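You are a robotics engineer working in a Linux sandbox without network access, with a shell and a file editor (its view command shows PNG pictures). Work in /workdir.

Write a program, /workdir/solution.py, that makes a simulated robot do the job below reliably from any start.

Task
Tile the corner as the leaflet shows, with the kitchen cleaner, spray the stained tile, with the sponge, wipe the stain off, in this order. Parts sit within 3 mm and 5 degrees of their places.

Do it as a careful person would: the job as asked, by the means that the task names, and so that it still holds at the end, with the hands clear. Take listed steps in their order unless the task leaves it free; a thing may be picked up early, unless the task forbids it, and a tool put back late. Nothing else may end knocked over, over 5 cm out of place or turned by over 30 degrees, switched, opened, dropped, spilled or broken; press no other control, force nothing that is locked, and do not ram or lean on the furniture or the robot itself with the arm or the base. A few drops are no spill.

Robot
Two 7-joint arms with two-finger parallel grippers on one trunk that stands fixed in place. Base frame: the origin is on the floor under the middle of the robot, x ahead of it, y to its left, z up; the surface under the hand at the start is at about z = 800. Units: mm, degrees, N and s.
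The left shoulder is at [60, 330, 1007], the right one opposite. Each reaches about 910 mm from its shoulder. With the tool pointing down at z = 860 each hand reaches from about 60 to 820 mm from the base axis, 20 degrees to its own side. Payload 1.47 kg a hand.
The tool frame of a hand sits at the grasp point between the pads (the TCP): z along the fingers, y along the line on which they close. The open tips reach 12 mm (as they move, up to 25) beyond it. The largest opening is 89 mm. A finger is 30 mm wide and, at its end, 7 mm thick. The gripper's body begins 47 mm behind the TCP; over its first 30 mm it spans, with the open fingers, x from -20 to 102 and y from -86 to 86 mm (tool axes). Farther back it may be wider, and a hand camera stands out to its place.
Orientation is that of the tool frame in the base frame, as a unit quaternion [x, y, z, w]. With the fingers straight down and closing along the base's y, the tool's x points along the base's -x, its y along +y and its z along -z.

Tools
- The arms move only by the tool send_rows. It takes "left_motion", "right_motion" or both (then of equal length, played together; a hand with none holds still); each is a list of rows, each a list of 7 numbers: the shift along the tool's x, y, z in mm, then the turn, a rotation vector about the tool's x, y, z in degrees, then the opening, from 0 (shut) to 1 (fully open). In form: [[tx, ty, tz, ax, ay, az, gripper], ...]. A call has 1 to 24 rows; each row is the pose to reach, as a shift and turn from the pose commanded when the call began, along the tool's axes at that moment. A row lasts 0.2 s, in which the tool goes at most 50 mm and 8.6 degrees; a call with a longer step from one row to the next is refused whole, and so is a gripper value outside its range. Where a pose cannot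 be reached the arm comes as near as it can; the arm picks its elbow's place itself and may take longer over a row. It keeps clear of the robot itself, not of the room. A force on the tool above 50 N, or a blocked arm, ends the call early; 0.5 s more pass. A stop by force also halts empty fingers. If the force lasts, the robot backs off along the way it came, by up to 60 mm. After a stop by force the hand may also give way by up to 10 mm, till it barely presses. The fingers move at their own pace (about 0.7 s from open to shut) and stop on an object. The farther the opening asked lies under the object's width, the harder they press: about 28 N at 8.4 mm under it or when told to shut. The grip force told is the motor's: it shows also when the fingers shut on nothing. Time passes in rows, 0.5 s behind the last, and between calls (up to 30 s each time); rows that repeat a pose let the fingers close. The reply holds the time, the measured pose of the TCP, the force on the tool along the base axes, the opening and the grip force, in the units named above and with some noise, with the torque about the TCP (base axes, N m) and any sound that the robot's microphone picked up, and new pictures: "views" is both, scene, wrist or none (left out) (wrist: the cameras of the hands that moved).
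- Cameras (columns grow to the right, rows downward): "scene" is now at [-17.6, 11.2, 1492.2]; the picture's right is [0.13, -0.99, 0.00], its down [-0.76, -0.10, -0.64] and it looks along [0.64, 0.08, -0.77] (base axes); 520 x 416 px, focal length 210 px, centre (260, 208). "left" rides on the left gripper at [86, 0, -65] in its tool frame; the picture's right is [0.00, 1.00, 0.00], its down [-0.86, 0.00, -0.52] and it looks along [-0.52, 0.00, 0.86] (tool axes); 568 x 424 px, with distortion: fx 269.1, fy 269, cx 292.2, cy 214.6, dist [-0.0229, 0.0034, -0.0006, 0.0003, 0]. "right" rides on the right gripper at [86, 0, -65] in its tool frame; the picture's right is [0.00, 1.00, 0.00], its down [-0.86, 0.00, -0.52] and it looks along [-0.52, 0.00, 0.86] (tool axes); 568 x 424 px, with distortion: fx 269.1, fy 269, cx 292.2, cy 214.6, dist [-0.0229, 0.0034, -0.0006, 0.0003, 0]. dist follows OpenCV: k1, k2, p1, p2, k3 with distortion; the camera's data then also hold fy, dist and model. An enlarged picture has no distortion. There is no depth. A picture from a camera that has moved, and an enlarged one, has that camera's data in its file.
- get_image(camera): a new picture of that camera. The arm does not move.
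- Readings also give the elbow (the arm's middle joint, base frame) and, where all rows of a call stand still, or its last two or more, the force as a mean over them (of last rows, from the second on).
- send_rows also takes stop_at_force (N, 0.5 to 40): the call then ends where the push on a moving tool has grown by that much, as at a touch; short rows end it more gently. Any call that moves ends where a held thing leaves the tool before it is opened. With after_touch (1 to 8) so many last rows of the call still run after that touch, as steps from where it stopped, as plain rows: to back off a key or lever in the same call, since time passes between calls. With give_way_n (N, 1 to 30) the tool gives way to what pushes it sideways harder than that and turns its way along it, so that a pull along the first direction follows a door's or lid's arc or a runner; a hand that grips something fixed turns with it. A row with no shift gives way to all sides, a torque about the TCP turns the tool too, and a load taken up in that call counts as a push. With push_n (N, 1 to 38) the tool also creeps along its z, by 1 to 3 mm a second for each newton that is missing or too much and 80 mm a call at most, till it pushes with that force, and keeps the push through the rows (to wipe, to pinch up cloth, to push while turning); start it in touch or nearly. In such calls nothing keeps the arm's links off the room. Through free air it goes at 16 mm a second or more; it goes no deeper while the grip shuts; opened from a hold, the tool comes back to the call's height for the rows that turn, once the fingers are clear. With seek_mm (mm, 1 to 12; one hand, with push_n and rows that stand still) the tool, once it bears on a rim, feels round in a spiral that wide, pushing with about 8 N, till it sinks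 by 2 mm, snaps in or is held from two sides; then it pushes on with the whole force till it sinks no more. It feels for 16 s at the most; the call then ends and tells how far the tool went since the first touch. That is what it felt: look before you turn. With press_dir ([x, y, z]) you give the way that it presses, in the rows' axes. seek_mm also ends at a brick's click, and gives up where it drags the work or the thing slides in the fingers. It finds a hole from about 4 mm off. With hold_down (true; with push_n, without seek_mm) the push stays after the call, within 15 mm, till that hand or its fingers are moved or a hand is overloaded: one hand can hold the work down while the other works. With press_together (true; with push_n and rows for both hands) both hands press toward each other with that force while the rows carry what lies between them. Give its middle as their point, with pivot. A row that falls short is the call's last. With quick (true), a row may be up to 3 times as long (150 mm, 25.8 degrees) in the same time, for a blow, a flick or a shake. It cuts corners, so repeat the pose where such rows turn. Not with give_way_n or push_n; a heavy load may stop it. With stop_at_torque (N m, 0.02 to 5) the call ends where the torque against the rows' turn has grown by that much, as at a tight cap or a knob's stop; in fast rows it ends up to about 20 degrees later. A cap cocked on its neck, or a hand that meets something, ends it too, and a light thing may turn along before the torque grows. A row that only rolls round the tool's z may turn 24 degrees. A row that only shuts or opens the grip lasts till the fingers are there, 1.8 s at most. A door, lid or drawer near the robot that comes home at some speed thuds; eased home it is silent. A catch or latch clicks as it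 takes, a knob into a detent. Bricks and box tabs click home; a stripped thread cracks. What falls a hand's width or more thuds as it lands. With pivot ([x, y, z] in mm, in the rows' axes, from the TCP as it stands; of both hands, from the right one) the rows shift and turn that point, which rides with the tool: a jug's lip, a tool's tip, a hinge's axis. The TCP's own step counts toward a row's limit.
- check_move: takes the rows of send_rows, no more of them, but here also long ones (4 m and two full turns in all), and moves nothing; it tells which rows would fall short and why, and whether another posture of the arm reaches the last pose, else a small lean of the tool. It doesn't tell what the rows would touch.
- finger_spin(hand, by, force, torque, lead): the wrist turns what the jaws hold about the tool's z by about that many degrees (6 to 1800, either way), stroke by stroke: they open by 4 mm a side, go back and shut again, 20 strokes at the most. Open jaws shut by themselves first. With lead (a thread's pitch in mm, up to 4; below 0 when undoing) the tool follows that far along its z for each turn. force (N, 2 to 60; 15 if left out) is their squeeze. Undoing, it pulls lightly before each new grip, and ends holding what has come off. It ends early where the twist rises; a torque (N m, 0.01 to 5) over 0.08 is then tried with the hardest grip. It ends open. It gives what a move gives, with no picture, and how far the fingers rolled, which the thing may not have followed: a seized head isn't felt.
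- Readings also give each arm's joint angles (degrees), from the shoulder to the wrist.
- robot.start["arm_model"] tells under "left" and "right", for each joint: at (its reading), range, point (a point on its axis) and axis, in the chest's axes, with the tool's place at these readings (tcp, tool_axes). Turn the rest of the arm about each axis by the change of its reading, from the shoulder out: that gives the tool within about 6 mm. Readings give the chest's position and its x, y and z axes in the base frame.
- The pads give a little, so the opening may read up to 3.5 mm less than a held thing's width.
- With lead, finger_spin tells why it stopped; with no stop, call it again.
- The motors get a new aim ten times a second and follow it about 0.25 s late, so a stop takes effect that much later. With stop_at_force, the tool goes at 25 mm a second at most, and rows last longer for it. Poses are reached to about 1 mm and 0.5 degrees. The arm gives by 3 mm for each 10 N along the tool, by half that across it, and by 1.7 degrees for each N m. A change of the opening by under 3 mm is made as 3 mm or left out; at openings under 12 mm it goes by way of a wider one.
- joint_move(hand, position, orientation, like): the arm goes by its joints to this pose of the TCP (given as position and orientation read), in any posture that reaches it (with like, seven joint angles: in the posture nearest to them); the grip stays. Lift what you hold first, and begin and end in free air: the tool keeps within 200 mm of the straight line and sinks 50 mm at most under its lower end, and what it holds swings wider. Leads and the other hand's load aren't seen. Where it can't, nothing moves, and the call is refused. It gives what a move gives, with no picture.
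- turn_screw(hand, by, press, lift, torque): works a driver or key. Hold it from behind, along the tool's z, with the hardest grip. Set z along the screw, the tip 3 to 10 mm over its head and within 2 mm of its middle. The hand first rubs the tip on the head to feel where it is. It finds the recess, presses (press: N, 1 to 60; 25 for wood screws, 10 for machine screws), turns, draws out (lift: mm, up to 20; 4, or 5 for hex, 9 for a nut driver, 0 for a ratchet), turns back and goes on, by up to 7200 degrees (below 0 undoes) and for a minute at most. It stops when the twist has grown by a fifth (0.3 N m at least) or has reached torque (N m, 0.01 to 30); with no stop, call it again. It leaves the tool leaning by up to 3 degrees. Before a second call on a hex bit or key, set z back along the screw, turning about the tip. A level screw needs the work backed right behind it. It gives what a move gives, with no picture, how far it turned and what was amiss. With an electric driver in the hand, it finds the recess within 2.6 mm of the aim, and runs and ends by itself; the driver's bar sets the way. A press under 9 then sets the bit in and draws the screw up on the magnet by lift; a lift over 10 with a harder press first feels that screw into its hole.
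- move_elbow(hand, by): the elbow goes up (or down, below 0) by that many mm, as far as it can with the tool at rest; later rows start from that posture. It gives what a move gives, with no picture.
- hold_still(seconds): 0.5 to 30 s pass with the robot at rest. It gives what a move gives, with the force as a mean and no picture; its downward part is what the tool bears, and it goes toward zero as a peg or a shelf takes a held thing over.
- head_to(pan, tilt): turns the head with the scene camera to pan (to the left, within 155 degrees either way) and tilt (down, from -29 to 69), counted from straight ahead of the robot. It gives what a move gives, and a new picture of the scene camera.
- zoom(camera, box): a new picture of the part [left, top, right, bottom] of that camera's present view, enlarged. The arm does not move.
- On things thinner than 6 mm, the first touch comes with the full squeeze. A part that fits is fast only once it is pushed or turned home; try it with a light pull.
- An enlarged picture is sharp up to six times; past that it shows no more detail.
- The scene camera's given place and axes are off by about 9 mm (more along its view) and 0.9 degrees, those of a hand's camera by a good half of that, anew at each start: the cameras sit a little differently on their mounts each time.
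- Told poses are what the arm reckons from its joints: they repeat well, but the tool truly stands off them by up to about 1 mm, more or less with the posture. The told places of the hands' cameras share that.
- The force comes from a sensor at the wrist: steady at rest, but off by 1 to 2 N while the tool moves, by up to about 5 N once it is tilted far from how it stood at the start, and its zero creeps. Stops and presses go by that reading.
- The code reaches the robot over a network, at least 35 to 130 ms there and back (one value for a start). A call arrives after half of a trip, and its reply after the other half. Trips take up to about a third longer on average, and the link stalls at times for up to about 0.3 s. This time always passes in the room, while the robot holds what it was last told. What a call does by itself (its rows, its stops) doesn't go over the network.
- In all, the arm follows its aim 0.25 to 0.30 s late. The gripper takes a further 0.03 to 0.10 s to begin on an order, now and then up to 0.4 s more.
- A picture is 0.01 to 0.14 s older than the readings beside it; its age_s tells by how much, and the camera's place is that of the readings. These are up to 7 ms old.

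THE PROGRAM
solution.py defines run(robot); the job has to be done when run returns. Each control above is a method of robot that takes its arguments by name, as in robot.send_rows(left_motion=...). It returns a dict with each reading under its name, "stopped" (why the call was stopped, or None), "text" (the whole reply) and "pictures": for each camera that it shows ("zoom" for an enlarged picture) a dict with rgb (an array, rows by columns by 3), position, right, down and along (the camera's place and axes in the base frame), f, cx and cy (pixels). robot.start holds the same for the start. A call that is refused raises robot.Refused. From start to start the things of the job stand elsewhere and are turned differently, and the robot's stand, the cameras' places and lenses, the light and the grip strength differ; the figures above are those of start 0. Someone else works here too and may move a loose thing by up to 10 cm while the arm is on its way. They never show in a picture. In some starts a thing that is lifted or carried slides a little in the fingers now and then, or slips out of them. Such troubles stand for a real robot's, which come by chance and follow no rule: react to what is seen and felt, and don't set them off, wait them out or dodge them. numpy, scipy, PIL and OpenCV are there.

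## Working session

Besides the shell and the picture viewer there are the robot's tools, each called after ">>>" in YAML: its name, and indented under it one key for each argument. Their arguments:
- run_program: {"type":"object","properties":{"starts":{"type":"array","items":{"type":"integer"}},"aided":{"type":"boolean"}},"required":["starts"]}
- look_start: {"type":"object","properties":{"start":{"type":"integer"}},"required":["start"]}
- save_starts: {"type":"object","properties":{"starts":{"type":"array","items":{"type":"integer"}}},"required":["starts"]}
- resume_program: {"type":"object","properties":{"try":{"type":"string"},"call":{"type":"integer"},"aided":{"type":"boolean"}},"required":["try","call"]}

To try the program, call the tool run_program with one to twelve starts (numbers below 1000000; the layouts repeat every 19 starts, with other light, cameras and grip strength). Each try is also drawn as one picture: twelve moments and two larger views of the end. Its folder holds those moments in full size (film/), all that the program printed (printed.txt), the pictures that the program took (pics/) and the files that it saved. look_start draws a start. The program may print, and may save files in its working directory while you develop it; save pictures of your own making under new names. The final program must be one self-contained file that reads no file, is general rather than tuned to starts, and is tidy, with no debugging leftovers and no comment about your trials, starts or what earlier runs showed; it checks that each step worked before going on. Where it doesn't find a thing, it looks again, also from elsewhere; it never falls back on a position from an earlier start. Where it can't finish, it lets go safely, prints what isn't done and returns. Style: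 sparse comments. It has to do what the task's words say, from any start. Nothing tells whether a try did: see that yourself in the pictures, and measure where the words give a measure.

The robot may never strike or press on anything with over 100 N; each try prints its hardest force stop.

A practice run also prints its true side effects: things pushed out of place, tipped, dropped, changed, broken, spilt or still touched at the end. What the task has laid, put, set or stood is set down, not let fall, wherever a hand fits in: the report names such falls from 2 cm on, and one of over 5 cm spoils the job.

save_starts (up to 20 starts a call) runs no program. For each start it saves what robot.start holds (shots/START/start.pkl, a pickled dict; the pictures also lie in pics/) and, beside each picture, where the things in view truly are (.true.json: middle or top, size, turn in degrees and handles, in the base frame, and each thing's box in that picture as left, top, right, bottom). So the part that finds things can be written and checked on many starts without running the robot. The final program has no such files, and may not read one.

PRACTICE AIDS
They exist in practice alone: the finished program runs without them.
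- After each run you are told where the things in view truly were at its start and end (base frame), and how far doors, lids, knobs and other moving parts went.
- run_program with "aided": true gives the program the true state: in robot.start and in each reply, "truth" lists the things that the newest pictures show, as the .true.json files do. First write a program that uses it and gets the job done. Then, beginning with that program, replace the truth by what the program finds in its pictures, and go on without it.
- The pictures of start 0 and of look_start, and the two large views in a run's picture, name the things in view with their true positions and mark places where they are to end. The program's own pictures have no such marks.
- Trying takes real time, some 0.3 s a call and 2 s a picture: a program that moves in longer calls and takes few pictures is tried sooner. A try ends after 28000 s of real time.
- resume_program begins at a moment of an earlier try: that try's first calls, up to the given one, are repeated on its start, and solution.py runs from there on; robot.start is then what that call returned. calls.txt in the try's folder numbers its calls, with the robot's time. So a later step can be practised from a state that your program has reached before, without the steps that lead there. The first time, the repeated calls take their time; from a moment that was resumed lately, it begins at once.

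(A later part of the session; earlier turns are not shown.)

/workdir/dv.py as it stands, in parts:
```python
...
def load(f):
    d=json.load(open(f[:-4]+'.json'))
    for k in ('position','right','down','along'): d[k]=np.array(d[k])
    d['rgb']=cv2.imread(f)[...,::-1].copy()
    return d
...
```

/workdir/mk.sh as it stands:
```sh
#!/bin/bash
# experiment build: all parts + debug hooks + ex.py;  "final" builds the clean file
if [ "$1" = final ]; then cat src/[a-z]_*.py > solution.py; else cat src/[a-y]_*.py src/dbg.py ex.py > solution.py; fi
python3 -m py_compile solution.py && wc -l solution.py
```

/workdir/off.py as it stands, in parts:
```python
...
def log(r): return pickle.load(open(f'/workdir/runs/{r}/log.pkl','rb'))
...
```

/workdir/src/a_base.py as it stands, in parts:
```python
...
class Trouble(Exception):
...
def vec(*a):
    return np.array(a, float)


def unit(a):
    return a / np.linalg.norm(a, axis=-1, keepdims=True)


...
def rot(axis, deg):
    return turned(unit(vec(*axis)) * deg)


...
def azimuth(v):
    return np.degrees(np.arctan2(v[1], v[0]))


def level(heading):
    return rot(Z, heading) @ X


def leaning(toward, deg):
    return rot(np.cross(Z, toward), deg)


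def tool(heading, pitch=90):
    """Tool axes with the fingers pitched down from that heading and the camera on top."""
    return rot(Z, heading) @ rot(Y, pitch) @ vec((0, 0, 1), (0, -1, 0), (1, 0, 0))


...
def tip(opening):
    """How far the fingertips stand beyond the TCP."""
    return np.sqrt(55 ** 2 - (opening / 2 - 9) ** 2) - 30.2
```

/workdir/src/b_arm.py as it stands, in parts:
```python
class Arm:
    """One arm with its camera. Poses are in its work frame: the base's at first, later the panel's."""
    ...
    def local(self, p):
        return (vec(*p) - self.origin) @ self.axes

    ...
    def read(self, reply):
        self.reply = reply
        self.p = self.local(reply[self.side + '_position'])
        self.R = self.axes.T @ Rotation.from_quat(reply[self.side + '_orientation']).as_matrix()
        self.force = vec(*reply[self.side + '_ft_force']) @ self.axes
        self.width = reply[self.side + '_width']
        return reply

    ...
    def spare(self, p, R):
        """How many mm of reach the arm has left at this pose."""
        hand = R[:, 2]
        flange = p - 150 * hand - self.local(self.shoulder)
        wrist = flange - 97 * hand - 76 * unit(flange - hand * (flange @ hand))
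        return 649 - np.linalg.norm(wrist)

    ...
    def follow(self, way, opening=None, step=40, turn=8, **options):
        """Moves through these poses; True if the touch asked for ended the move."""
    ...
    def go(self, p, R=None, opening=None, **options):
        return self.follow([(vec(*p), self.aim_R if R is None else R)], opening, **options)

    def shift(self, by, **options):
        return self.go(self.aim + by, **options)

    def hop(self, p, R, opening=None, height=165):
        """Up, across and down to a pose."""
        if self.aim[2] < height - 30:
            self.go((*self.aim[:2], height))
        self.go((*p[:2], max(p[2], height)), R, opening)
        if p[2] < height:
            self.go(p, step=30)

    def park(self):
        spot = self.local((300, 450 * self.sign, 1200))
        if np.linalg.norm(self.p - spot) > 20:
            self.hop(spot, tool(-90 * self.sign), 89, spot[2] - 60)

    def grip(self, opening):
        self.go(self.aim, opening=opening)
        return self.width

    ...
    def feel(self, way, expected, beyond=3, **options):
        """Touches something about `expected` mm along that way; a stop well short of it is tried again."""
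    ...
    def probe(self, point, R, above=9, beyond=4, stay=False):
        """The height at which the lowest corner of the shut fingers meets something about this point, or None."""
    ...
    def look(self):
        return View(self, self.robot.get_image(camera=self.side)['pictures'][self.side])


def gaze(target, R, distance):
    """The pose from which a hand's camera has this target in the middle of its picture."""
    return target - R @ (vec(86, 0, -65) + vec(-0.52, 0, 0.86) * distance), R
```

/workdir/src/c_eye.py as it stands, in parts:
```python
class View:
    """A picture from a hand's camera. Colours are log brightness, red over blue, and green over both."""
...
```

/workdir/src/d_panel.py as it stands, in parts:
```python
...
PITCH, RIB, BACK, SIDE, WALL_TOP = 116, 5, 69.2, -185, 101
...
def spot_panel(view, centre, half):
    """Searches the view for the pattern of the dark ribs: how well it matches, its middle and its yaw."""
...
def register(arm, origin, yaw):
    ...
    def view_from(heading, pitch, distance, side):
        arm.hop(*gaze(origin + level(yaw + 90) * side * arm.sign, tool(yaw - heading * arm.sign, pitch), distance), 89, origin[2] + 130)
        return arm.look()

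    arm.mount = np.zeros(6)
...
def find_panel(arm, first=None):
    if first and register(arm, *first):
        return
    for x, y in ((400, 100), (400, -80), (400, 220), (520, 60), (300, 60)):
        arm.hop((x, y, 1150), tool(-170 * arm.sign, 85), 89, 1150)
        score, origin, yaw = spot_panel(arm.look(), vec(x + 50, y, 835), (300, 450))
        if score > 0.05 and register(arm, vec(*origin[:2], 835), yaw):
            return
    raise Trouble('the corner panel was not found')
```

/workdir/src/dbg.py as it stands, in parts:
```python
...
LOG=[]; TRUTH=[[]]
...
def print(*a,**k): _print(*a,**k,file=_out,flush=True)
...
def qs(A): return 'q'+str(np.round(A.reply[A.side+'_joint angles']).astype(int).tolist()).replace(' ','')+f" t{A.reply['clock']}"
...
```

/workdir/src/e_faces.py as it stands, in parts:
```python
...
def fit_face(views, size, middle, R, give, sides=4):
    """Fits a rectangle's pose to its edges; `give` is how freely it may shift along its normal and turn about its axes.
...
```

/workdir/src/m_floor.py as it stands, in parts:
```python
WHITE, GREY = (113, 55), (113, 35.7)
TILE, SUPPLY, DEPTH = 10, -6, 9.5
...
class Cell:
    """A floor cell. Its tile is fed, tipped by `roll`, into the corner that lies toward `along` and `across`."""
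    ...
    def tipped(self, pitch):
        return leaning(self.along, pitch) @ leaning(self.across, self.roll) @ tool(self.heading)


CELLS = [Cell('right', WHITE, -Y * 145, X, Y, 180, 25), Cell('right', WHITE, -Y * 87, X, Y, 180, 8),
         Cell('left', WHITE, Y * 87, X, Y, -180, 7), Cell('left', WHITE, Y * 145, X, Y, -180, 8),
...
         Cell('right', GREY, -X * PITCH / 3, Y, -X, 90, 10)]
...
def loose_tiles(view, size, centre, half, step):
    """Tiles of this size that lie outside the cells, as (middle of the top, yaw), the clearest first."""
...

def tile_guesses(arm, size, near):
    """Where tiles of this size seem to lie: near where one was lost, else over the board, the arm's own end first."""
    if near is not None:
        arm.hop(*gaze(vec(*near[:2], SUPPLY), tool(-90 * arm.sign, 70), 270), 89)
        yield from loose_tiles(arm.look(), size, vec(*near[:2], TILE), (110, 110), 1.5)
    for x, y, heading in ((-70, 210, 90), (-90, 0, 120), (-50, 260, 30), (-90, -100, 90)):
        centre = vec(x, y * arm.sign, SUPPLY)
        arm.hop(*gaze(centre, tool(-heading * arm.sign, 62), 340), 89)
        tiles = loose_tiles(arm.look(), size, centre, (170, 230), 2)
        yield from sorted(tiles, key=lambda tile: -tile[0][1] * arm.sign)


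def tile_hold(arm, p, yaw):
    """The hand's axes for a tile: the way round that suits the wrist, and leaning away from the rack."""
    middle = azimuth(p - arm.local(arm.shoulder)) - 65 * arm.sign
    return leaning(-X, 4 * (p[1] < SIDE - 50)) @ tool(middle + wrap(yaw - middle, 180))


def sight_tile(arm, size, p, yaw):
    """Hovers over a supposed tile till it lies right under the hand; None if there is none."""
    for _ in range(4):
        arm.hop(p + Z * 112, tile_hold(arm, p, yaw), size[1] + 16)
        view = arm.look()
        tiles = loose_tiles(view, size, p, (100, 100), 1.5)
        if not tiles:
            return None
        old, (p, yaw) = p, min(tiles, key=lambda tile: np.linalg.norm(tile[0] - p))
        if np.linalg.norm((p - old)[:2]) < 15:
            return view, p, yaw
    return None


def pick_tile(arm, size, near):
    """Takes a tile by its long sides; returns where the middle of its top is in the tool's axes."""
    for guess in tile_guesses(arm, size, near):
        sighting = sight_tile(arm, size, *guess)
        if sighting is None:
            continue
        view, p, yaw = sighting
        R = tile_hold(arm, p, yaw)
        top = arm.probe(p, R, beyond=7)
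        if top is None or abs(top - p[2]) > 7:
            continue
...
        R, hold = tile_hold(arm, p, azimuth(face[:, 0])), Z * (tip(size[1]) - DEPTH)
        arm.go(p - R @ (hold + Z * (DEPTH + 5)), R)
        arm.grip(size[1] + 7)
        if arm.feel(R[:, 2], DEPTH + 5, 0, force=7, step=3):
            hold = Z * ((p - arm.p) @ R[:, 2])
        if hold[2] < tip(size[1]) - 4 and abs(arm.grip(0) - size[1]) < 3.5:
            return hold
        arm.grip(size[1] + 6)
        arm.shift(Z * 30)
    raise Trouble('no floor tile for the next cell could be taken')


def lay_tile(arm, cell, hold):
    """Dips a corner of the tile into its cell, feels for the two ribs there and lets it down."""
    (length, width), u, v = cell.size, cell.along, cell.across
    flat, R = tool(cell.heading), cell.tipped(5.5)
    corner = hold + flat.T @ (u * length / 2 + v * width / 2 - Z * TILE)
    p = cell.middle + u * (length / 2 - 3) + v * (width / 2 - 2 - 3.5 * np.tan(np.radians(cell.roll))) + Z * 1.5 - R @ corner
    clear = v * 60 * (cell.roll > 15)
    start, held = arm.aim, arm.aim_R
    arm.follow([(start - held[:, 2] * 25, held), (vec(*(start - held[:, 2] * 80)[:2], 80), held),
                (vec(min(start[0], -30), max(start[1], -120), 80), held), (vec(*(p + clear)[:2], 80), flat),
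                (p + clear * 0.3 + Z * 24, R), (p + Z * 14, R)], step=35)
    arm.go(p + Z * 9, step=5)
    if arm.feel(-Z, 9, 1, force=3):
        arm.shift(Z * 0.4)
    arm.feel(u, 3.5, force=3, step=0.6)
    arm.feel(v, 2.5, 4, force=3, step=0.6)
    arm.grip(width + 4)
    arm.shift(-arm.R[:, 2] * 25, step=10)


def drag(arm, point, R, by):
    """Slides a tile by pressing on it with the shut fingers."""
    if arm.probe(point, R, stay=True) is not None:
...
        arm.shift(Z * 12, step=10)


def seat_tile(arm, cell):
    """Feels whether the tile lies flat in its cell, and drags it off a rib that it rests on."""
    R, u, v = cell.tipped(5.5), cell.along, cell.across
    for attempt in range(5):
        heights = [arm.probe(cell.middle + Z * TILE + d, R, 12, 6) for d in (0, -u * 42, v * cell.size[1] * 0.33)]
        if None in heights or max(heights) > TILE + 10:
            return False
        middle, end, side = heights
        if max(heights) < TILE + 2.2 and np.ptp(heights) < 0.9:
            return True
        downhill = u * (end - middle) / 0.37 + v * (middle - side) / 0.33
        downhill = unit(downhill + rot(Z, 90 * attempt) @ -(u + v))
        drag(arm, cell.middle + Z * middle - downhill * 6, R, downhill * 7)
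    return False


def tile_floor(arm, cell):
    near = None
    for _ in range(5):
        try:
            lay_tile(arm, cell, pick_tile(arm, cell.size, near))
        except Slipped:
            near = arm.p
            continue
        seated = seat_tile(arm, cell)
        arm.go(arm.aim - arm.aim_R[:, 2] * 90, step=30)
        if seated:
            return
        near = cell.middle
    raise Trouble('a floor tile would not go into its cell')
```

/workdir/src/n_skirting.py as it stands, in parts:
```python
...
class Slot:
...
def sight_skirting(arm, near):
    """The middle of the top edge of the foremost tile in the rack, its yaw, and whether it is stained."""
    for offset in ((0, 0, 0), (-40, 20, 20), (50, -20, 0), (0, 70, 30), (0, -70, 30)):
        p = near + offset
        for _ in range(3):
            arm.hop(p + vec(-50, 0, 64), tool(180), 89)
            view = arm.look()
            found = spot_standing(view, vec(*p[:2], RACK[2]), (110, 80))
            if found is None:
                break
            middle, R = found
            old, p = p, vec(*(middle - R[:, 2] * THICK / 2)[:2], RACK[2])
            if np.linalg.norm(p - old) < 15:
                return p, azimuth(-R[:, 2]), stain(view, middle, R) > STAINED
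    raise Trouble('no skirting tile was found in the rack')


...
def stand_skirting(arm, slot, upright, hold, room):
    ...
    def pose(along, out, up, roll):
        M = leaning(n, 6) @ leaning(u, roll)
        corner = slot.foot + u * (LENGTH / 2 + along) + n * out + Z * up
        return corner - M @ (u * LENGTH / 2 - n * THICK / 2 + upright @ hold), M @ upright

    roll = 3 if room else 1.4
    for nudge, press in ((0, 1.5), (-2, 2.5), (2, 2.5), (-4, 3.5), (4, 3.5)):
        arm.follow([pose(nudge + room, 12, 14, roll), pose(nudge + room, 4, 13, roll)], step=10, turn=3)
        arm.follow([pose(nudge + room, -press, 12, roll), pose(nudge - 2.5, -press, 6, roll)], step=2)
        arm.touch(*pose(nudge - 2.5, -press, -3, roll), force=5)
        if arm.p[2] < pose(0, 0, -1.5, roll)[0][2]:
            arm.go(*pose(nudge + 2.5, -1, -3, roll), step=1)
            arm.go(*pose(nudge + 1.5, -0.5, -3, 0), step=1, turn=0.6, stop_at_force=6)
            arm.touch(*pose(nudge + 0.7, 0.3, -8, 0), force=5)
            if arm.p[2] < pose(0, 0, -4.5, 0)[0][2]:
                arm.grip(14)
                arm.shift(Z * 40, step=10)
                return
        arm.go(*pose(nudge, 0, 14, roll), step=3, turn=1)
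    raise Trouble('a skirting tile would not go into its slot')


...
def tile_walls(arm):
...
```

```bash
cd /workdir && python3 - <<'EOF'
s=open('src/b_arm.py').read()
s=s.replace('''        return View(self, self.robot.get_image(camera=self.side)['pictures'][self.side])
''','''        return View(self, self.robot.get_image(camera=self.side)['pictures'][self.side])

    def look_from(self, p, R, opening=89, height=165):
        """Takes a picture from this pose, or from as near to it as the arm reaches."""
        inward = unit((self.local(self.shoulder) - p) * (1, 1, 0))
        p = next((q for q in (p + inward * d for d in range(0, 400, 10)) if self.spare(q, R) > 20), p)
        self.hop(p, R, opening, height)
        return self.look()
''')
open('src/b_arm.py','w').write(s)
s=open('src/d_panel.py').read()
s=s.replace('''        arm.hop(*gaze(origin + level(yaw + 90) * side * arm.sign, tool(yaw - heading * arm.sign, pitch), distance), 89, origin[2] + 130)
        return arm.look()
''','''        target = origin + level(yaw + 90) * side * arm.sign
        return arm.look_from(*gaze(target, tool(yaw - heading * arm.sign, pitch), distance), height=origin[2] + 130)
''')
s=s.replace('''        arm.hop((x, y, 1150), tool(-170 * arm.sign, 85), 89, 1150)
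        score, origin, yaw = spot_panel(arm.look(), vec(x + 50, y, 835), (300, 450))
''','''        view = arm.look_from(vec(x, y, 1150), tool(-170 * arm.sign, 85), height=1150)
        score, origin, yaw = spot_panel(view, vec(x + 50, y, 835), (300, 450))
''')
open('src/d_panel.py','w').write(s)
s=open('src/m_floor.py').read()
old=s[s.index('def tile_guesses'):s.index('def tile_hold')]
new='''def tile_guesses(arm, size, near):
    """Where tiles of this size seem to lie: near where one was lost, else on the arm's own side, else anywhere."""
    if near is not None:
        view = arm.look_from(*gaze(vec(*near[:2], SUPPLY), tool(-90 * arm.sign, 70), 270))
        yield from loose_tiles(view, size, vec(*near[:2], TILE), (110, 110), 1.5)
    across = []
    for x, y, heading in ((-45, 245, 90), (-90, 40, 110), (-50, 290, 30), (-90, -100, 90), (-120, 200, 150)):
        centre = vec(x, y * arm.sign, SUPPLY)
        view = arm.look_from(*gaze(centre, tool(-heading * arm.sign, 62), 340))
        for p, yaw in sorted(loose_tiles(view, size, centre, (170, 230), 2), key=lambda tile: -tile[0][1] * arm.sign):
            if (p[1] - 65) * arm.sign > 0:
                yield p, yaw
            else:
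                across.append((p, yaw))
    yield from across


'''
s=s.replace(old,new)
s=s.replace('''        arm.hop(p + Z * 112, tile_hold(arm, p, yaw), size[1] + 16)
        view = arm.look()
''','''        if arm.spare(p + Z * 165, tile_hold(arm, p, yaw)) < 5:
            return None
        view = arm.look_from(p + Z * 112, tile_hold(arm, p, yaw), size[1] + 16)
''')
s=s.replace("flat, R = tool(cell.heading), cell.tipped(5.5)","flat, R = tool(cell.heading), cell.tipped(6.5 if cell.roll < 15 else 9)")
s=s.replace('''    if arm.feel(-Z, 9, 1, force=3):
        arm.shift(Z * 0.4)
''','''    if arm.feel(-Z, 9, 1.2, force=3):
        arm.shift(Z * 0.4)
''')
s=s.replace('''        arm.shift(by, step=1.5, push_n=5, press_dir=(R.T @ -Z).tolist())
''','''        arm.follow([(arm.aim, R)] * 6 + [(arm.aim + by, R)], step=0.5, push_n=5, press_dir=(R.T @ -Z).tolist())
''')
old=s[s.index('def seat_tile'):]
new='''def seat_tile(arm, cell):
    """Feels whether the tile lies flat in its cell, and drags it off a rib that it rests on; False if it lies elsewhere."""
    R, u, v = cell.tipped(5.5), cell.along, cell.across
    for attempt in range(6):
        heights = [arm.probe(cell.middle + Z * TILE + d, R, 12, 6) for d in (0, -u * 42, v * cell.size[1] * 0.33)]
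        if None in heights or max(heights) > TILE + 10:
            return False
        middle, end, side = heights
        if max(heights) < TILE + 2.2 and np.ptp(heights) < 0.9:
            return True
        downhill = u * (end - middle) / 0.37 + v * (middle - side) / 0.33
        downhill = unit(downhill + rot(Z, 90 * attempt) @ -(u + v))
        drag(arm, cell.middle + Z * middle - downhill * 6, R, downhill * 8)
    raise Trouble('a floor tile would not lie flat in its cell')


def tile_floor(arm, cell):
    near = None
    for _ in range(6):
        try:
            lay_tile(arm, cell, pick_tile(arm, cell.size, near))
        except Slipped:
            near = arm.p
            continue
        seated = seat_tile(arm, cell)
        arm.go(arm.aim - arm.aim_R[:, 2] * 90, step=30)
        if seated:
            return
        near = cell.middle
    raise Trouble('a floor tile would not go into its cell')


'''
s=s.replace(old,new)
open('src/m_floor.py','w').write(s)
s=open('src/n_skirting.py').read()
s=s.replace('''            arm.hop(p + vec(-50, 0, 64), tool(180), 89)
            view = arm.look()
''','''            view = arm.look_from(p + vec(-50, 0, 64), tool(180))
''')
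open('src/n_skirting.py','w').write(s)
EOF
cat > ex.py <<'EOF'
def run(robot):
  try:
    R=Arm(robot,'right'); L=Arm(robot,'left'); A=dict(left=L,right=R)
    R.park(); print(qs(R)); find_panel(L); L.park(); find_panel(R,(L.origin,azimuth(L.axes[:,0])))
    for cell in CELLS:
        (L if cell.hand=='right' else R).park(); tile_floor(A[cell.hand],cell)
    tile_walls(R); R.park()
  except Exception as e:
    import traceback; print(traceback.format_exc()); _print('FAILED',repr(e))
  finally:
    _pk.dump(LOG,open('log.pkl','wb'))
EOF
./mk.sh
cat > sm.sh <<'EOF'
#!/bin/bash
# compact view of a debug log
grep -v "probe [89]\.[0-9]* for\|^   *loose_tiles\|spot_\|probe -[5-7]\.\|probe 83[45]\.\|seat_tile True\|sight_skirting\|seat_skirting True" $1/dbg.txt | sed 's/  */ /g' | cut -c1-${2:-150}
EOF
chmod +x sm.sh
```

```text
965 solution.py
```

>>> run_program:
  starts: [38,54,40,55]
  aided: true

```text
start 38: the program ran to its end; ended at 306 s after 179 calls; force stops 1, the hardest at 50 N; side effects: tile floor is still touched; picture: runs/036_start38/film.png
truly, at the start (base frame, mm): white floor tile middle [285.0, 435.0, 824.0], turned 0.0 degrees; white floor tile middle [258.0, 305.0, 824.0], turned -90.0 degrees; white floor tile middle [258.0, 11.0, 824.0], turned -90.0 degrees; white floor tile middle [258.0, -136.0, 824.0], turned -90.0 degrees; grey floor tile middle [432.0, 415.0, 824.0], turned 0.0 degrees; grey floor tile middle [432.0, 485.0, 824.0], turned 0.0 degrees; grey floor tile middle [258.0, 158.0, 824.0], turned -90.0 degrees; skirting tile middle [479.0, -136.0, 863.0], turned -90.0 degrees; stained tile middle [335.0, -136.0, 863.0], turned -90.0 degrees; skirting tile middle [383.0, -136.0, 863.0], turned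 -90.0 degrees; skirting tile middle [431.0, -136.0, 863.0], turned -90.0 degrees; kitchen cleaner middle [779.0, -246.0, 935.0], turned -78.0 degrees; sponge middle [586.0, -158.0, 816.0]; corner panel middle [406.0, 160.0, 873.0], turned -90.0 degrees; tiling board middle [355.0, 140.0, 816.0], turned -90.0 degrees; spray head middle [721.0, 122.0, 945.0], turned -97.0 degrees
truly, at the end (base frame, mm): white floor tile middle [401.0, 253.0, 840.0], turned -180.0 degrees; white floor tile middle [400.0, 311.0, 840.0], turned 180.0 degrees; white floor tile middle [400.0, 21.0, 840.0], turned 0.0 degrees; grey floor tile middle [432.0, 415.0, 824.0], turned 0.0 degrees; grey floor tile middle [432.0, 485.0, 824.0], turned 0.0 degrees; grey floor tile middle [258.0, 158.0, 824.0], turned -90.0 degrees; skirting tile middle [479.0, -136.0, 863.0], turned -90.0 degrees; skirting tile middle [431.0, -136.0, 863.0], turned -90.0 degrees; kitchen cleaner middle [779.0, -246.0, 935.0], turned -78.0 degrees; sponge middle [586.0, -158.0, 816.0]; basin middle [700.0, 615.0, 875.0], turned 0.0 degrees; measuring jug middle [675.0, 300.0, 872.0], turned 110.0 degrees; tiling leaflet middle [419.0, -475.0, 933.0], turned -110.0 degrees; corner panel middle [406.0, 160.0, 873.0], turned -90.0 degrees; tiling board middle [355.0, 140.0, 816.0], turned -90.0 degrees
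FAILED Trouble('the left arm was stopped in row 5 (left hand): the force on the tool passed its limit at 50 N (the readings are from after the stop); the commanded pose is now the measured one')

start 54: the program ran to its end; ended at 181 s after 111 calls; force stops 0; side effects: none; picture: runs/036_start54/film.png
truly, at the start (base frame, mm): white floor tile middle [385.0, 385.0, 824.0], turned 0.0 degrees; white floor tile middle [358.0, 255.0, 824.0], turned -90.0 degrees; white floor tile middle [358.0, -39.0, 824.0], turned -90.0 degrees; white floor tile middle [358.0, -186.0, 824.0], turned -90.0 degrees; grey floor tile middle [532.0, 365.0, 824.0], turned 0.0 degrees; grey floor tile middle [532.0, 435.0, 824.0], turned 0.0 degrees; grey floor tile middle [358.0, 108.0, 824.0], turned -90.0 degrees; skirting tile middle [579.0, -186.0, 863.0], turned -90.0 degrees; stained tile middle [435.0, -186.0, 863.0], turned -90.0 degrees; skirting tile middle [483.0, -186.0, 863.0], turned -90.0 degrees; skirting tile middle [531.0, -186.0, 863.0], turned -90.0 degrees; kitchen cleaner middle [858.0, -205.0, 935.0], turned 120.0 degrees; sponge middle [687.0, -197.0, 816.0]; corner panel middle [506.0, 110.0, 873.0], turned -90.0 degrees; tiling board middle [455.0, 90.0, 816.0], turned -90.0 degrees
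truly, at the end (base frame, mm): white floor tile middle [385.0, 385.0, 824.0], turned 0.0 degrees; white floor tile middle [358.0, 255.0, 824.0], turned -90.0 degrees; white floor tile middle [501.0, 29.0, 840.0], turned 0.0 degrees; white floor tile middle [500.0, -29.0, 840.0], turned 0.0 degrees; grey floor tile middle [532.0, 365.0, 824.0], turned 0.0 degrees; grey floor tile middle [532.0, 435.0, 824.0], turned 0.0 degrees; grey floor tile middle [358.0, 108.0, 824.0], turned -90.0 degrees; skirting tile middle [579.0, -186.0, 863.0], turned -90.0 degrees; stained tile middle [435.0, -186.0, 863.0], turned -90.0 degrees; skirting tile middle [483.0, -186.0, 863.0], turned -90.0 degrees; skirting tile middle [531.0, -186.0, 863.0], turned -90.0 degrees; kitchen cleaner middle [858.0, -205.0, 935.0], turned 120.0 degrees; sponge middle [687.0, -197.0, 816.0]; corner panel middle [506.0, 110.0, 873.0], turned -90.0 degrees; tiling board middle [455.0, 90.0, 816.0], turned -90.0 degrees; spray head middle [821.0, 72.0, 945.0], turned -97.0 degrees
truly, parts that move: blue nozzle turns from 0 (shut) to 90 (open) degrees: 0 at the start, 0 to 0 on the way, 0 at the end
FAILED Trouble('the right arm could not reach its goal')

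start 40: the program ran to its end; ended at 528 s after 303 calls; force stops 0; side effects: none; picture: runs/036_start40/film.png
truly, at the start (base frame, mm): white floor tile middle [385.0, 335.0, 824.0], turned 0.0 degrees; white floor tile middle [358.0, 205.0, 824.0], turned -90.0 degrees; white floor tile middle [358.0, -89.0, 824.0], turned -90.0 degrees; white floor tile middle [358.0, -236.0, 824.0], turned -90.0 degrees; grey floor tile middle [532.0, 315.0, 824.0], turned 0.0 degrees; grey floor tile middle [532.0, 385.0, 824.0], turned 0.0 degrees; grey floor tile middle [358.0, 58.0, 824.0], turned -90.0 degrees; skirting tile middle [579.0, -236.0, 863.0], turned -90.0 degrees; stained tile middle [435.0, -236.0, 863.0], turned -90.0 degrees; skirting tile middle [483.0, -236.0, 863.0], turned -90.0 degrees; skirting tile middle [531.0, -236.0, 863.0], turned -90.0 degrees; kitchen cleaner middle [886.0, -303.0, 935.0], turned 90.0 degrees; sponge middle [757.0, -279.0, 816.0]; corner panel middle [506.0, 60.0, 873.0], turned -90.0 degrees; tiling board middle [455.0, 40.0, 816.0], turned -90.0 degrees; tiling leaflet middle [516.0, -576.0, 933.0], turned -111.0 degrees
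truly, at the end (base frame, mm): white floor tile middle [501.0, 153.0, 840.0], turned -180.0 degrees; white floor tile middle [500.0, 211.0, 840.0], turned 180.0 degrees; white floor tile middle [500.0, -21.0, 840.0], turned 0.0 degrees; white floor tile middle [500.0, -79.0, 840.0], turned 0.0 degrees; grey floor tile middle [539.0, 66.0, 840.0], turned -90.0 degrees; grey floor tile middle [529.0, 337.0, 821.0], turned 0.0 degrees; grey floor tile middle [500.0, 66.0, 840.0], turned -90.0 degrees; skirting tile middle [579.0, -236.0, 863.0], turned -90.0 degrees; stained tile middle [435.0, -236.0, 863.0], turned -90.0 degrees; skirting tile middle [483.0, -236.0, 863.0], turned -90.0 degrees; skirting tile middle [531.0, -236.0, 863.0], turned -90.0 degrees; kitchen cleaner middle [886.0, -303.0, 935.0], turned 90.0 degrees; sponge middle [757.0, -279.0, 816.0]; corner panel middle [506.0, 60.0, 873.0], turned -90.0 degrees; tiling board middle [455.0, 40.0, 816.0], turned -90.0 degrees
FAILED Trouble('no floor tile for the next cell could be taken')

start 55: the program ran to its end; ended at 625 s after 352 calls; force stops 0; side effects: tile skirt is still touched; picture: runs/036_start55/film.png
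truly, at the start (base frame, mm): white floor tile middle [335.0, 235.0, 824.0], turned 0.0 degrees; white floor tile middle [308.0, 105.0, 824.0], turned -90.0 degrees; white floor tile middle [308.0, -189.0, 824.0], turned -90.0 degrees; white floor tile middle [308.0, -336.0, 824.0], turned -90.0 degrees; grey floor tile middle [482.0, 215.0, 824.0], turned 0.0 degrees; grey floor tile middle [482.0, 285.0, 824.0], turned 0.0 degrees; grey floor tile middle [308.0, -42.0, 824.0], turned -90.0 degrees; skirting tile middle [529.0, -336.0, 863.0], turned -90.0 degrees; stained tile middle [385.0, -336.0, 863.0], turned -90.0 degrees; skirting tile middle [433.0, -336.0, 863.0], turned -90.0 degrees; skirting tile middle [481.0, -336.0, 863.0], turned -90.0 degrees; kitchen cleaner middle [801.0, -349.0, 935.0], turned 86.0 degrees; sponge middle [620.0, -346.0, 816.0]; corner panel middle [456.0, -40.0, 873.0], turned -90.0 degrees; tiling board middle [405.0, -60.0, 816.0], turned -90.0 degrees; tiling leaflet middle [469.0, -675.0, 933.0], turned -110.0 degrees
truly, at the end (base frame, mm): white floor tile middle [450.0, 53.0, 840.0], turned 180.0 degrees; white floor tile middle [450.0, 111.0, 840.0], turned 180.0 degrees; white floor tile middle [450.0, -121.0, 840.0], turned 0.0 degrees; white floor tile middle [450.0, -179.0, 840.0], turned 0.0 degrees; grey floor tile middle [489.0, -34.0, 840.0], turned -90.0 degrees; grey floor tile middle [450.0, -34.0, 840.0], turned -90.0 degrees; grey floor tile middle [412.0, -34.0, 840.0], turned -90.0 degrees; skirting tile middle [529.0, -336.0, 863.0], turned -90.0 degrees; stained tile middle [509.0, -28.0, 907.0], turned -90.0 degrees; skirting tile middle [433.0, -336.0, 863.0], turned -90.0 degrees; skirting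 tile middle [481.0, -336.0, 863.0], turned -90.0 degrees; kitchen cleaner middle [801.0, -349.0, 935.0], turned 86.0 degrees; sponge middle [620.0, -346.0, 816.0]; corner panel middle [456.0, -40.0, 873.0], turned -90.0 degrees; tiling board middle [405.0, -60.0, 816.0], turned -90.0 degrees; measuring jug middle [725.0, 100.0, 872.0], turned 110.0 degrees
truly, parts that move: blue nozzle turns from 0 (shut) to 90 (open) degrees: 0 at the start, 0 to 0 on the way, 0 at the end; kitchen cleaner trigger turns from 0 (shut) to 20 (open) degrees: -0 at the start, -0 to -0 on the way, -0 at the end; left double base unit door turns from 0 (shut) to 108 (open) degrees: 0 at the start, 0 to 0 on the way, 0 at the end
FAILED Trouble('a skirting tile would not go into its slot')
```

```bash
cd /workdir; for s in 38 54; do echo == $s; ./sm.sh runs/036_start$s 260 | grep -v "^ File\|^ *\^\|^ *~" | tail -14; done; echo == 40;  tail -n 48 runs/036_start40/dbg.txt | head -34 | cut -c1-200; echo == 55; ./sm.sh runs/036_start55 | grep -A22 stain
```

```text
== 38
 tile_floor RAISED Trouble('the left arm was stopped in row 5 (left hand): the force on the tool passed its limit at 50 N (the readings are from after the stop); the commanded pose is now the measured one') [ 28.3 318.2 18.6] q [-7, -3, -16, 141, -2, 42, -22] 
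Traceback (most recent call last):
<run_path>.Trouble: the left arm was stopped in row 5 (left hand): the force on the tool passed its limit at 50 N (the readings are from after the stop); the commanded pose is now the measured one

== 54
 feel False 0.8 feel True -2.2 feel True -2.5 lay_tile q[60,42,-29,73,3,90,-149] t105.0
 tile_floor [ -0. -145. -0.] ======
 feel False 0.4 pick_tile [-143.5 -154.5 6. ] w 54.9 q[52,1,-8,138,0,40,-46] t145.0
 feel False 0.7 feel True -1.3 feel True -0.7 lay_tile q[42,33,-2,83,-1,75,-140] t160.0
 tile_floor [ -0. -87. -0.] ======
Traceback (most recent call last):
<run_path>.Trouble: the right arm could not reach its goal

== 40
   probe 8.27 for [26.9  0.  10. ]
  seat_tile True
 tile_floor [38.7  0.   0. ] ======
   loose_tiles (([ 31.6 319.6  -9.2] -0.41))
   loose_tiles (([ 30.8 319.2 -10.1] -0.05))
   probe -6.07 for [ 30.8 319.2 -10.1]
    feel False -0.2  pick_tile [ 31.6 319.5   8.9] w 35.6 q[-68,23,64,124,-28,48,14] t419.6
   lay_tile RAISED Slipped('the left hand lost what it held') [-27.6 316.7  79.7] q [-116, 18, 112, 133, -21, 56, 8] 421.5
   loose_tiles ()
   loose_tiles ()
   loose_tiles (([-142.4   -7.8  -10.3] 89.91))
   loose_tiles ()
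   loose_tiles (([-142.1   -7.2  -11.2] 90.21) ([  38.4 -115.7   10.5] 90.00))
   loose_tiles (([-141.6   -8.6   -9.2] 90.18))
   loose_tiles (([-142.    -7.3   -9.3] 89.95))
   probe -6.37 for [-142.    -7.3   -9.3]
    feel False 0.2  pick_tile [-141.9   -7.3    8. ] w 35.6 q[-78,2,121,141,-3,40,-45] t462.8
    feel False 0.9    feel True -0.7    feel True -0.6  lay_tile q[-84,-10,114,128,16,36,-71] t477.1
   probe 9.05 for [ 0.  0. 10.]
   probe 9.05 for [  0. -42.  10.]
   probe 9.05 for [-11.8   0.   10. ]
  seat_tile True
 tile_floor [0. 0. 0.] ======
   loose_tiles (([  -0.2 -135.7    8.8] 0.16))
   loose_tiles ()
   loose_tiles ()
   loose_tiles ()
   loose_tiles ()
   loose_tiles ()
   pick_tile RAISED Trouble('no floor tile for the next cell could be taken') [ -98.7 -212.3  237.5] q [28, -3, -12, 104, 19, 99, -134] 527.8
  tile_floor RAISED Trouble('no floor tile for the next cell could be taken') [ -98.7 -212.3  237.5] q [28, -3, -12, 104, 19, 99, -134] 527.8
Traceback (most recent call last):
  File "solution.py", line 960, in run
    (L if cell.hand=='right' else R).park(); tile_floor(A[cell.hand],cell)
== 55
 stain 208
 pick_skirting [ -0. -0. 117.3] w 9.2 q[9,-26,-10,148,-5,58,-87] t549.0
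 feel True 0.1 touch False [-0.5 0.4 -0.3] F[-0.6 0.3 -3.1]
 touch True [0.2 0.5 3.7] F[ 0.1 0.5 -2.4]
 touch False [-0. -0.6 0.1] F[-1.3 0.7 -3. ]
 touch True [0.8 0.3 3.9] F[ 0. 0.4 -2. ]
 touch False [-0.5 -0.3 0. ] F[-1.3 0.2 -2.8]
 touch True [0.3 0.3 4.1] F[ 0.6 1. -2. ]
 touch False [-0.5 -0.1 -0.4] F[-2.3 1. -2.6]
 touch True [-0.1 0.9 4.3] F[ 0.5 0.6 -2.4]
 touch True [-0. 0. 4.1] F[-0.4 0.7 -2.6]
 stand_skirting RAISED Trouble('a skirting tile would not go into its slot') [ 53.2 9.4 137.6] q [23, 11, 15, 104, -10, 63, -48] 624.9
Traceback (most recent call last):
 File "solution.py", line 961, in run
 tile_walls(R); R.park()
 ~~~~~~~~~~^^^
 File "solution.py", line 875, in tile_walls
 stand_skirting(arm, slot, upright, hold, 0 if slot.neighbour(slots, slot.along) else 2)
 ~~~~~~~~~~~~~~^^^^^^^^^^^^^^^^^^^^^^^^^^^^^^^^^^^^^^^^^^^^^^^^^^^^^^^^^^^^^^^^^^^^^^^^^
 File "solution.py", line 907, in g
 try: r=f(*a,**k)
 ~^^^^^^^^
 File "solution.py", line 844, in stand_skirting
```

```bash
cd /workdir && cat > t.py <<'EOF'
exec(open('off.py').read())
L=log('036_start40')
i=[k for k,e in enumerate(L) if abs(e['clock']-421.5)<14 and e['clock']>421.5]
print([(k,L[k]['clock'],L[k]['p'].round()) for k in i])
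for t in L[i[0]]['truth']:
    if 'grey' in t['name']: print(t)
ims=[L[k]['pic']['rgb'] for k in (i[0],i[1],i[0]+3)]
cv2.imwrite('v/a.png',np.clip(np.hstack(ims)[...,::-1]*1.3,0,255).astype('u1'))
s=pickle.load(open('shots/10/start.pkl','rb')); print(s['arm_model']['left']['range'])
EOF
python3 t.py
```

```text
[(26, 426.3, array([-27., 323., 169.])), (27, 428.4, array([-45., 272., 238.])), (28, 431.5, array([-81.,  65., 238.]))]
{'name': 'grey floor tile', 'centre': [539.0, 66.0, 840.0], 'size': [113.0, 36.0, 10.0], 'yaw': -90.0, 'tilt': 0, 'foot_top_z': [835.0, 845.0]}
{'name': 'grey floor tile', 'centre': [529.0, 337.0, 821.0], 'size': [113.0, 36.0, 10.0], 'yaw': 0.0, 'tilt': 163, 'foot_top_z': [811.0, 831.0]}
{'name': 'grey floor tile', 'centre': [358.0, 58.0, 824.0], 'size': [113.0, 36.0, 10.0], 'yaw': -90.0, 'tilt': 0, 'foot_top_z': [819.0, 829.0]}
[[-175.0, 175.0], [-116.0, 118.0], [-175.0, 175.0], [-3.0, 181.0], [-175.0, 175.0], [-95.0, 178.0], [-175.0, 175.0]]
```

View /workdir/v/a.png

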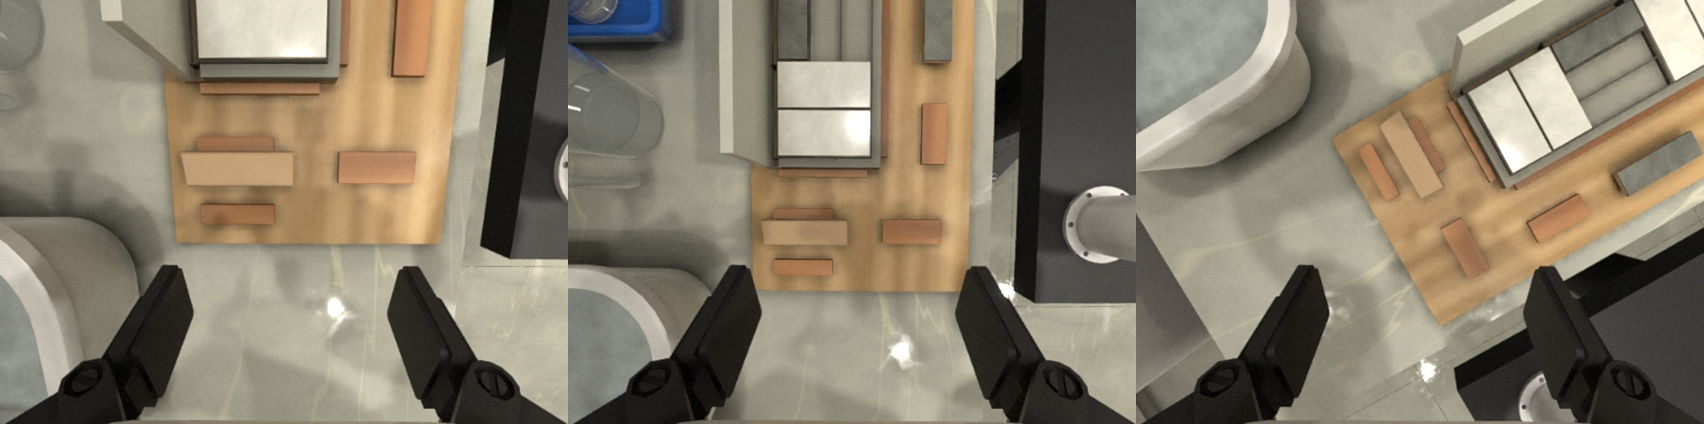

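```bash
cd /workdir && python3 - <<'EOF'
s=open('src/b_arm.py').read()
old=s[s.index('    def hop('):s.index('    def park(')]
new='''    def within(self, p, R):
        """This place, or the nearest one toward the shoulder that the arm reaches."""
        inward = unit((self.local(self.shoulder) - p) * (1, 1, 0))
        return next((q for q in (p + inward * d for d in range(0, 400, 10)) if self.spare(q, R) > 15), p)

    def hop(self, p, R, opening=None, height=165):
        """Up, across and down to a pose."""
        if self.aim[2] < height - 30:
            self.follow([(self.within(vec(*self.aim[:2], z), self.aim_R), self.aim_R)
                         for z in sorted({min(self.aim[2] + 100, height), height})])
        self.go(self.within(vec(*p[:2], height), R) if p[2] < height else p, R, opening)
        if p[2] < height:
            self.go(p, step=30)

'''
s=s.replace(old,new)
s=s.replace('''        inward = unit((self.local(self.shoulder) - p) * (1, 1, 0))
        p = next((q for q in (p + inward * d for d in range(0, 400, 10)) if self.spare(q, R) > 20), p)
        self.hop(p, R, opening, height)
''','''        self.hop(self.within(p, R), R, opening, height)
''')
open('src/b_arm.py','w').write(s)

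s=open('src/m_floor.py').read()
s=s.replace('''Cell('left', GREY, X * PITCH / 3, Y, -X, -90, 26), Cell('left', GREY, X * 0, Y, -X, -90, 10),''','''Cell('left', GREY, X * PITCH / 3, -Y, -X, -90, 26), Cell('left', GREY, X * 0, -Y, -X, -90, 10),''')
old=s[s.index('def pick_tile'):s.index('def lay_tile')]
new='''def pick_tile(arm, size, near):
    """Takes a tile by its long sides; returns where the middle of its top is in the tool's axes."""
    for guess in tile_guesses(arm, size, near):
        sighting = sight_tile(arm, size, *guess)
        if sighting is None:
            continue
        view, p, yaw = sighting
        R = tile_hold(arm, p, yaw)
        # The narrow tiles lie by the basin: held off their middle, they keep the camera clear of it.
        hold = vec(25 * (size == GREY), 0, tip(size[1]) - DEPTH)
        top = arm.probe(p - R[:, 0] * hold[0], R, beyond=7)
        if top is None or abs(top - p[2]) > 7:
            continue
        p, face, _ = fit_face([view], size, vec(*p[:2], top), rot(Z, yaw), (0.01, 0.1, 0.1, 30))
        R = tile_hold(arm, p, azimuth(face[:, 0]))
        arm.go(p - R @ (hold + Z * (DEPTH + 5)), R)
        arm.grip(size[1] + 7)
        if arm.feel(R[:, 2], DEPTH + 5, 0, force=7, step=3):
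            hold[2] = (p - arm.p) @ R[:, 2]
        if hold[2] < tip(size[1]) - 4 and abs(arm.grip(0) - size[1]) < 3.5:
            return hold
        arm.grip(size[1] + 6)
        arm.shift(Z * 30)
    raise Trouble('no floor tile for the next cell could be taken')


'''
s=s.replace(old,new)
s=s.replace('''    arm.follow([(start - held[:, 2] * 25, held), (vec(*(start - held[:, 2] * 80)[:2], 80), held),
                (vec(min(start[0], -30), max(start[1], -120), 80), held), (vec(*(p + clear)[:2], 80), flat),
                (p + clear * 0.3 + Z * 24, R), (p + Z * 14, R)], step=35)
''','''    arm.go(vec(*(start - held[:, 2] * 65)[:2], 70), step=10)
    arm.follow([(vec(min(start[0], -35), max(start[1], -120), 70), held), (vec(*(p + clear)[:2], 70), flat),
                (p + clear * 0.3 + Z * 24, R), (p + Z * 14, R)], step=25)
''')
open('src/m_floor.py','w').write(s)
s=open('src/n_skirting.py').read()
s=s.replace("M = leaning(n, 6) @","M = leaning(n, 7) @").replace("0.3, -8, 0), force=5)","0.3, -7, 0), force=5)").replace("pose(0, 0, -4.5, 0)[0][2]","pose(0, 0, -2.5, 0)[0][2]")
open('src/n_skirting.py','w').write(s)
s=open('ex.py').read()
s=s.replace("print(traceback.format_exc());","print('' if isinstance(e,Trouble) else traceback.format_exc(),[(f.name,f.lineno) for f in traceback.extract_tb(e.__traceback__) if f.name not in ('g','_fo')]);")
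open('ex.py','w').write(s)
EOF
./mk.sh
```

```text
971 solution.py
```

>>> run_program:
  starts: [38,54,55]
  aided: true

```text
start 38: the program ran to its end; ended at 450 s after 268 calls; force stops 1, the hardest at 50 N; side effects: tile panel is still touched; picture: runs/037_start38/film.png
truly, at the start (base frame, mm): white floor tile middle [285.0, 435.0, 824.0], turned 0.0 degrees; white floor tile middle [258.0, 305.0, 824.0], turned -90.0 degrees; white floor tile middle [258.0, 11.0, 824.0], turned -90.0 degrees; white floor tile middle [258.0, -136.0, 824.0], turned -90.0 degrees; grey floor tile middle [432.0, 415.0, 824.0], turned 0.0 degrees; grey floor tile middle [432.0, 485.0, 824.0], turned 0.0 degrees; grey floor tile middle [258.0, 158.0, 824.0], turned -90.0 degrees; skirting tile middle [479.0, -136.0, 863.0], turned -90.0 degrees; stained tile middle [335.0, -136.0, 863.0], turned -90.0 degrees; skirting tile middle [383.0, -136.0, 863.0], turned -90.0 degrees; skirting tile middle [431.0, -136.0, 863.0], turned -90.0 degrees; kitchen cleaner middle [779.0, -246.0, 935.0], turned -78.0 degrees; sponge middle [586.0, -158.0, 816.0]; corner panel middle [406.0, 160.0, 873.0], turned -90.0 degrees; tiling board middle [355.0, 140.0, 816.0], turned -90.0 degrees; spray head middle [721.0, 122.0, 945.0], turned -97.0 degrees
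truly, at the end (base frame, mm): white floor tile middle [400.0, 253.0, 840.0], turned 180.0 degrees; white floor tile middle [400.0, 311.0, 840.0], turned 180.0 degrees; white floor tile middle [400.0, 79.0, 840.0], turned 0.0 degrees; white floor tile middle [401.0, 20.0, 840.0], turned 0.0 degrees; grey floor tile middle [400.0, 166.0, 840.0], turned -90.0 degrees; grey floor tile middle [439.0, 166.0, 840.0], turned -90.0 degrees; grey floor tile middle [258.0, 158.0, 824.0], turned -90.0 degrees; stained tile middle [335.0, -136.0, 863.0], turned -90.0 degrees; kitchen cleaner middle [779.0, -246.0, 935.0], turned -78.0 degrees; sponge middle [586.0, -158.0, 816.0]; corner panel middle [406.0, 160.0, 873.0], turned -90.0 degrees; tiling board middle [355.0, 140.0, 816.0], turned -90.0 degrees; plastic tray middle [710.0, 60.0, 826.0], turned -90.0 degrees; blue-topped spray bottle middle [721.0, 119.0, 911.0], turned -97.0 degrees; checked cloth middle [720.0, 6.0, 807.0], its own corners [[787.0, -56.0, 810.0], [790.0, -52.0, 810.0], [772.0, -54.0, 813.0], [771.0, -49.0, 813.0]], 27% lying open; spray head middle [721.0, 122.0, 945.0], turned -97.0 degrees
FAILED Trouble('the right arm was stopped in row 5 (right hand): the force on the tool passed its limit at 50 N (the readings are from after the stop); the commanded pose is now the measured one')

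start 54: the program ran to its end; ended at 273 s after 151 calls; force stops 0; side effects: none; picture: runs/037_start54/film.png
truly, at the start (base frame, mm): white floor tile middle [385.0, 385.0, 824.0], turned 0.0 degrees; white floor tile middle [358.0, 255.0, 824.0], turned -90.0 degrees; white floor tile middle [358.0, -39.0, 824.0], turned -90.0 degrees; white floor tile middle [358.0, -186.0, 824.0], turned -90.0 degrees; grey floor tile middle [532.0, 365.0, 824.0], turned 0.0 degrees; grey floor tile middle [532.0, 435.0, 824.0], turned 0.0 degrees; grey floor tile middle [358.0, 108.0, 824.0], turned -90.0 degrees; skirting tile middle [579.0, -186.0, 863.0], turned -90.0 degrees; stained tile middle [435.0, -186.0, 863.0], turned -90.0 degrees; skirting tile middle [483.0, -186.0, 863.0], turned -90.0 degrees; skirting tile middle [531.0, -186.0, 863.0], turned -90.0 degrees; kitchen cleaner middle [858.0, -205.0, 935.0], turned 120.0 degrees; sponge middle [687.0, -197.0, 816.0]; corner panel middle [506.0, 110.0, 873.0], turned -90.0 degrees; tiling board middle [455.0, 90.0, 816.0], turned -90.0 degrees
truly, at the end (base frame, mm): white floor tile middle [385.0, 385.0, 824.0], turned 0.0 degrees; white floor tile middle [358.0, 255.0, 824.0], turned -90.0 degrees; white floor tile middle [358.0, -39.0, 824.0], turned -90.0 degrees; white floor tile middle [501.0, -32.0, 842.0], turned 0.0 degrees; grey floor tile middle [532.0, 365.0, 824.0], turned 0.0 degrees; grey floor tile middle [532.0, 435.0, 824.0], turned 0.0 degrees; grey floor tile middle [358.0, 108.0, 824.0], turned -90.0 degrees; skirting tile middle [579.0, -186.0, 863.0], turned -90.0 degrees; stained tile middle [435.0, -186.0, 863.0], turned -90.0 degrees; skirting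 tile middle [483.0, -186.0, 863.0], turned -90.0 degrees; skirting tile middle [531.0, -186.0, 863.0], turned -90.0 degrees; kitchen cleaner middle [858.0, -205.0, 935.0], turned 120.0 degrees; sponge middle [687.0, -197.0, 816.0]; corner panel middle [506.0, 111.0, 873.0], turned -90.0 degrees; tiling board middle [455.0, 90.0, 816.0], turned -90.0 degrees; plastic tray middle [810.0, 10.0, 826.0], turned -90.0 degrees
truly, parts that move: blue nozzle turns from 0 (shut) to 90 (open) degrees: 0 at the start, 0 to 0 on the way, 0 at the end
FAILED Trouble('a floor tile would not lie flat in its cell')

start 55: the program ran to its end; ended at 743 s after 415 calls; force stops 0; side effects: none; picture: runs/037_start55/film.png
truly, at the start (base frame, mm): white floor tile middle [335.0, 235.0, 824.0], turned 0.0 degrees; white floor tile middle [308.0, 105.0, 824.0], turned -90.0 degrees; white floor tile middle [308.0, -189.0, 824.0], turned -90.0 degrees; white floor tile middle [308.0, -336.0, 824.0], turned -90.0 degrees; grey floor tile middle [482.0, 215.0, 824.0], turned 0.0 degrees; grey floor tile middle [482.0, 285.0, 824.0], turned 0.0 degrees; grey floor tile middle [308.0, -42.0, 824.0], turned -90.0 degrees; skirting tile middle [529.0, -336.0, 863.0], turned -90.0 degrees; stained tile middle [385.0, -336.0, 863.0], turned -90.0 degrees; skirting tile middle [433.0, -336.0, 863.0], turned -90.0 degrees; skirting tile middle [481.0, -336.0, 863.0], turned -90.0 degrees; kitchen cleaner middle [801.0, -349.0, 935.0], turned 86.0 degrees; sponge middle [620.0, -346.0, 816.0]; corner panel middle [456.0, -40.0, 873.0], turned -90.0 degrees; tiling board middle [405.0, -60.0, 816.0], turned -90.0 degrees; tiling leaflet middle [469.0,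 -675.0, 933.0], turned -110.0 degrees
truly, at the end (base frame, mm): white floor tile middle [450.0, 53.0, 840.0], turned 180.0 degrees; white floor tile middle [450.0, 111.0, 840.0], turned 180.0 degrees; white floor tile middle [450.0, -121.0, 840.0], turned 0.0 degrees; white floor tile middle [451.0, -179.0, 840.0], turned 0.0 degrees; grey floor tile middle [450.0, -34.0, 840.0], turned -90.0 degrees; grey floor tile middle [489.0, -34.0, 840.0], turned -90.0 degrees; grey floor tile middle [411.0, -34.0, 840.0], turned -90.0 degrees; skirting tile middle [529.0, -336.0, 863.0], turned -90.0 degrees; stained tile middle [515.0, -34.0, 873.0], turned -90.0 degrees; skirting tile middle [515.0, -153.0, 881.0], turned -90.0 degrees; kitchen cleaner middle [801.0, -349.0, 935.0], turned 86.0 degrees; sponge middle [620.0, -346.0, 816.0]; corner panel middle [456.0, -40.0, 873.0], turned -90.0 degrees; tiling board middle [405.0, -60.0, 816.0], turned -90.0 degrees; spray head middle [771.0, -78.0, 945.0], turned -97.0 degrees; blue-topped spray bottle middle [771.0, -81.0, 911.0], turned -97.0 degrees
truly, parts that move: blue nozzle turns from 0 (shut) to 90 (open) degrees: 0 at the start, 0 to 0 on the way, 0 at the end; kitchen cleaner trigger turns from 0 (shut) to 20 (open) degrees: -0 at the start, -0 to -0 on the way, -0 at the end; left double base unit door turns from 0 (shut) to 108 (open) degrees: 0 at the start, 0 to 0 on the way, 0 at the end
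FAILED Trouble('a skirting tile does not sit in its slot')
```

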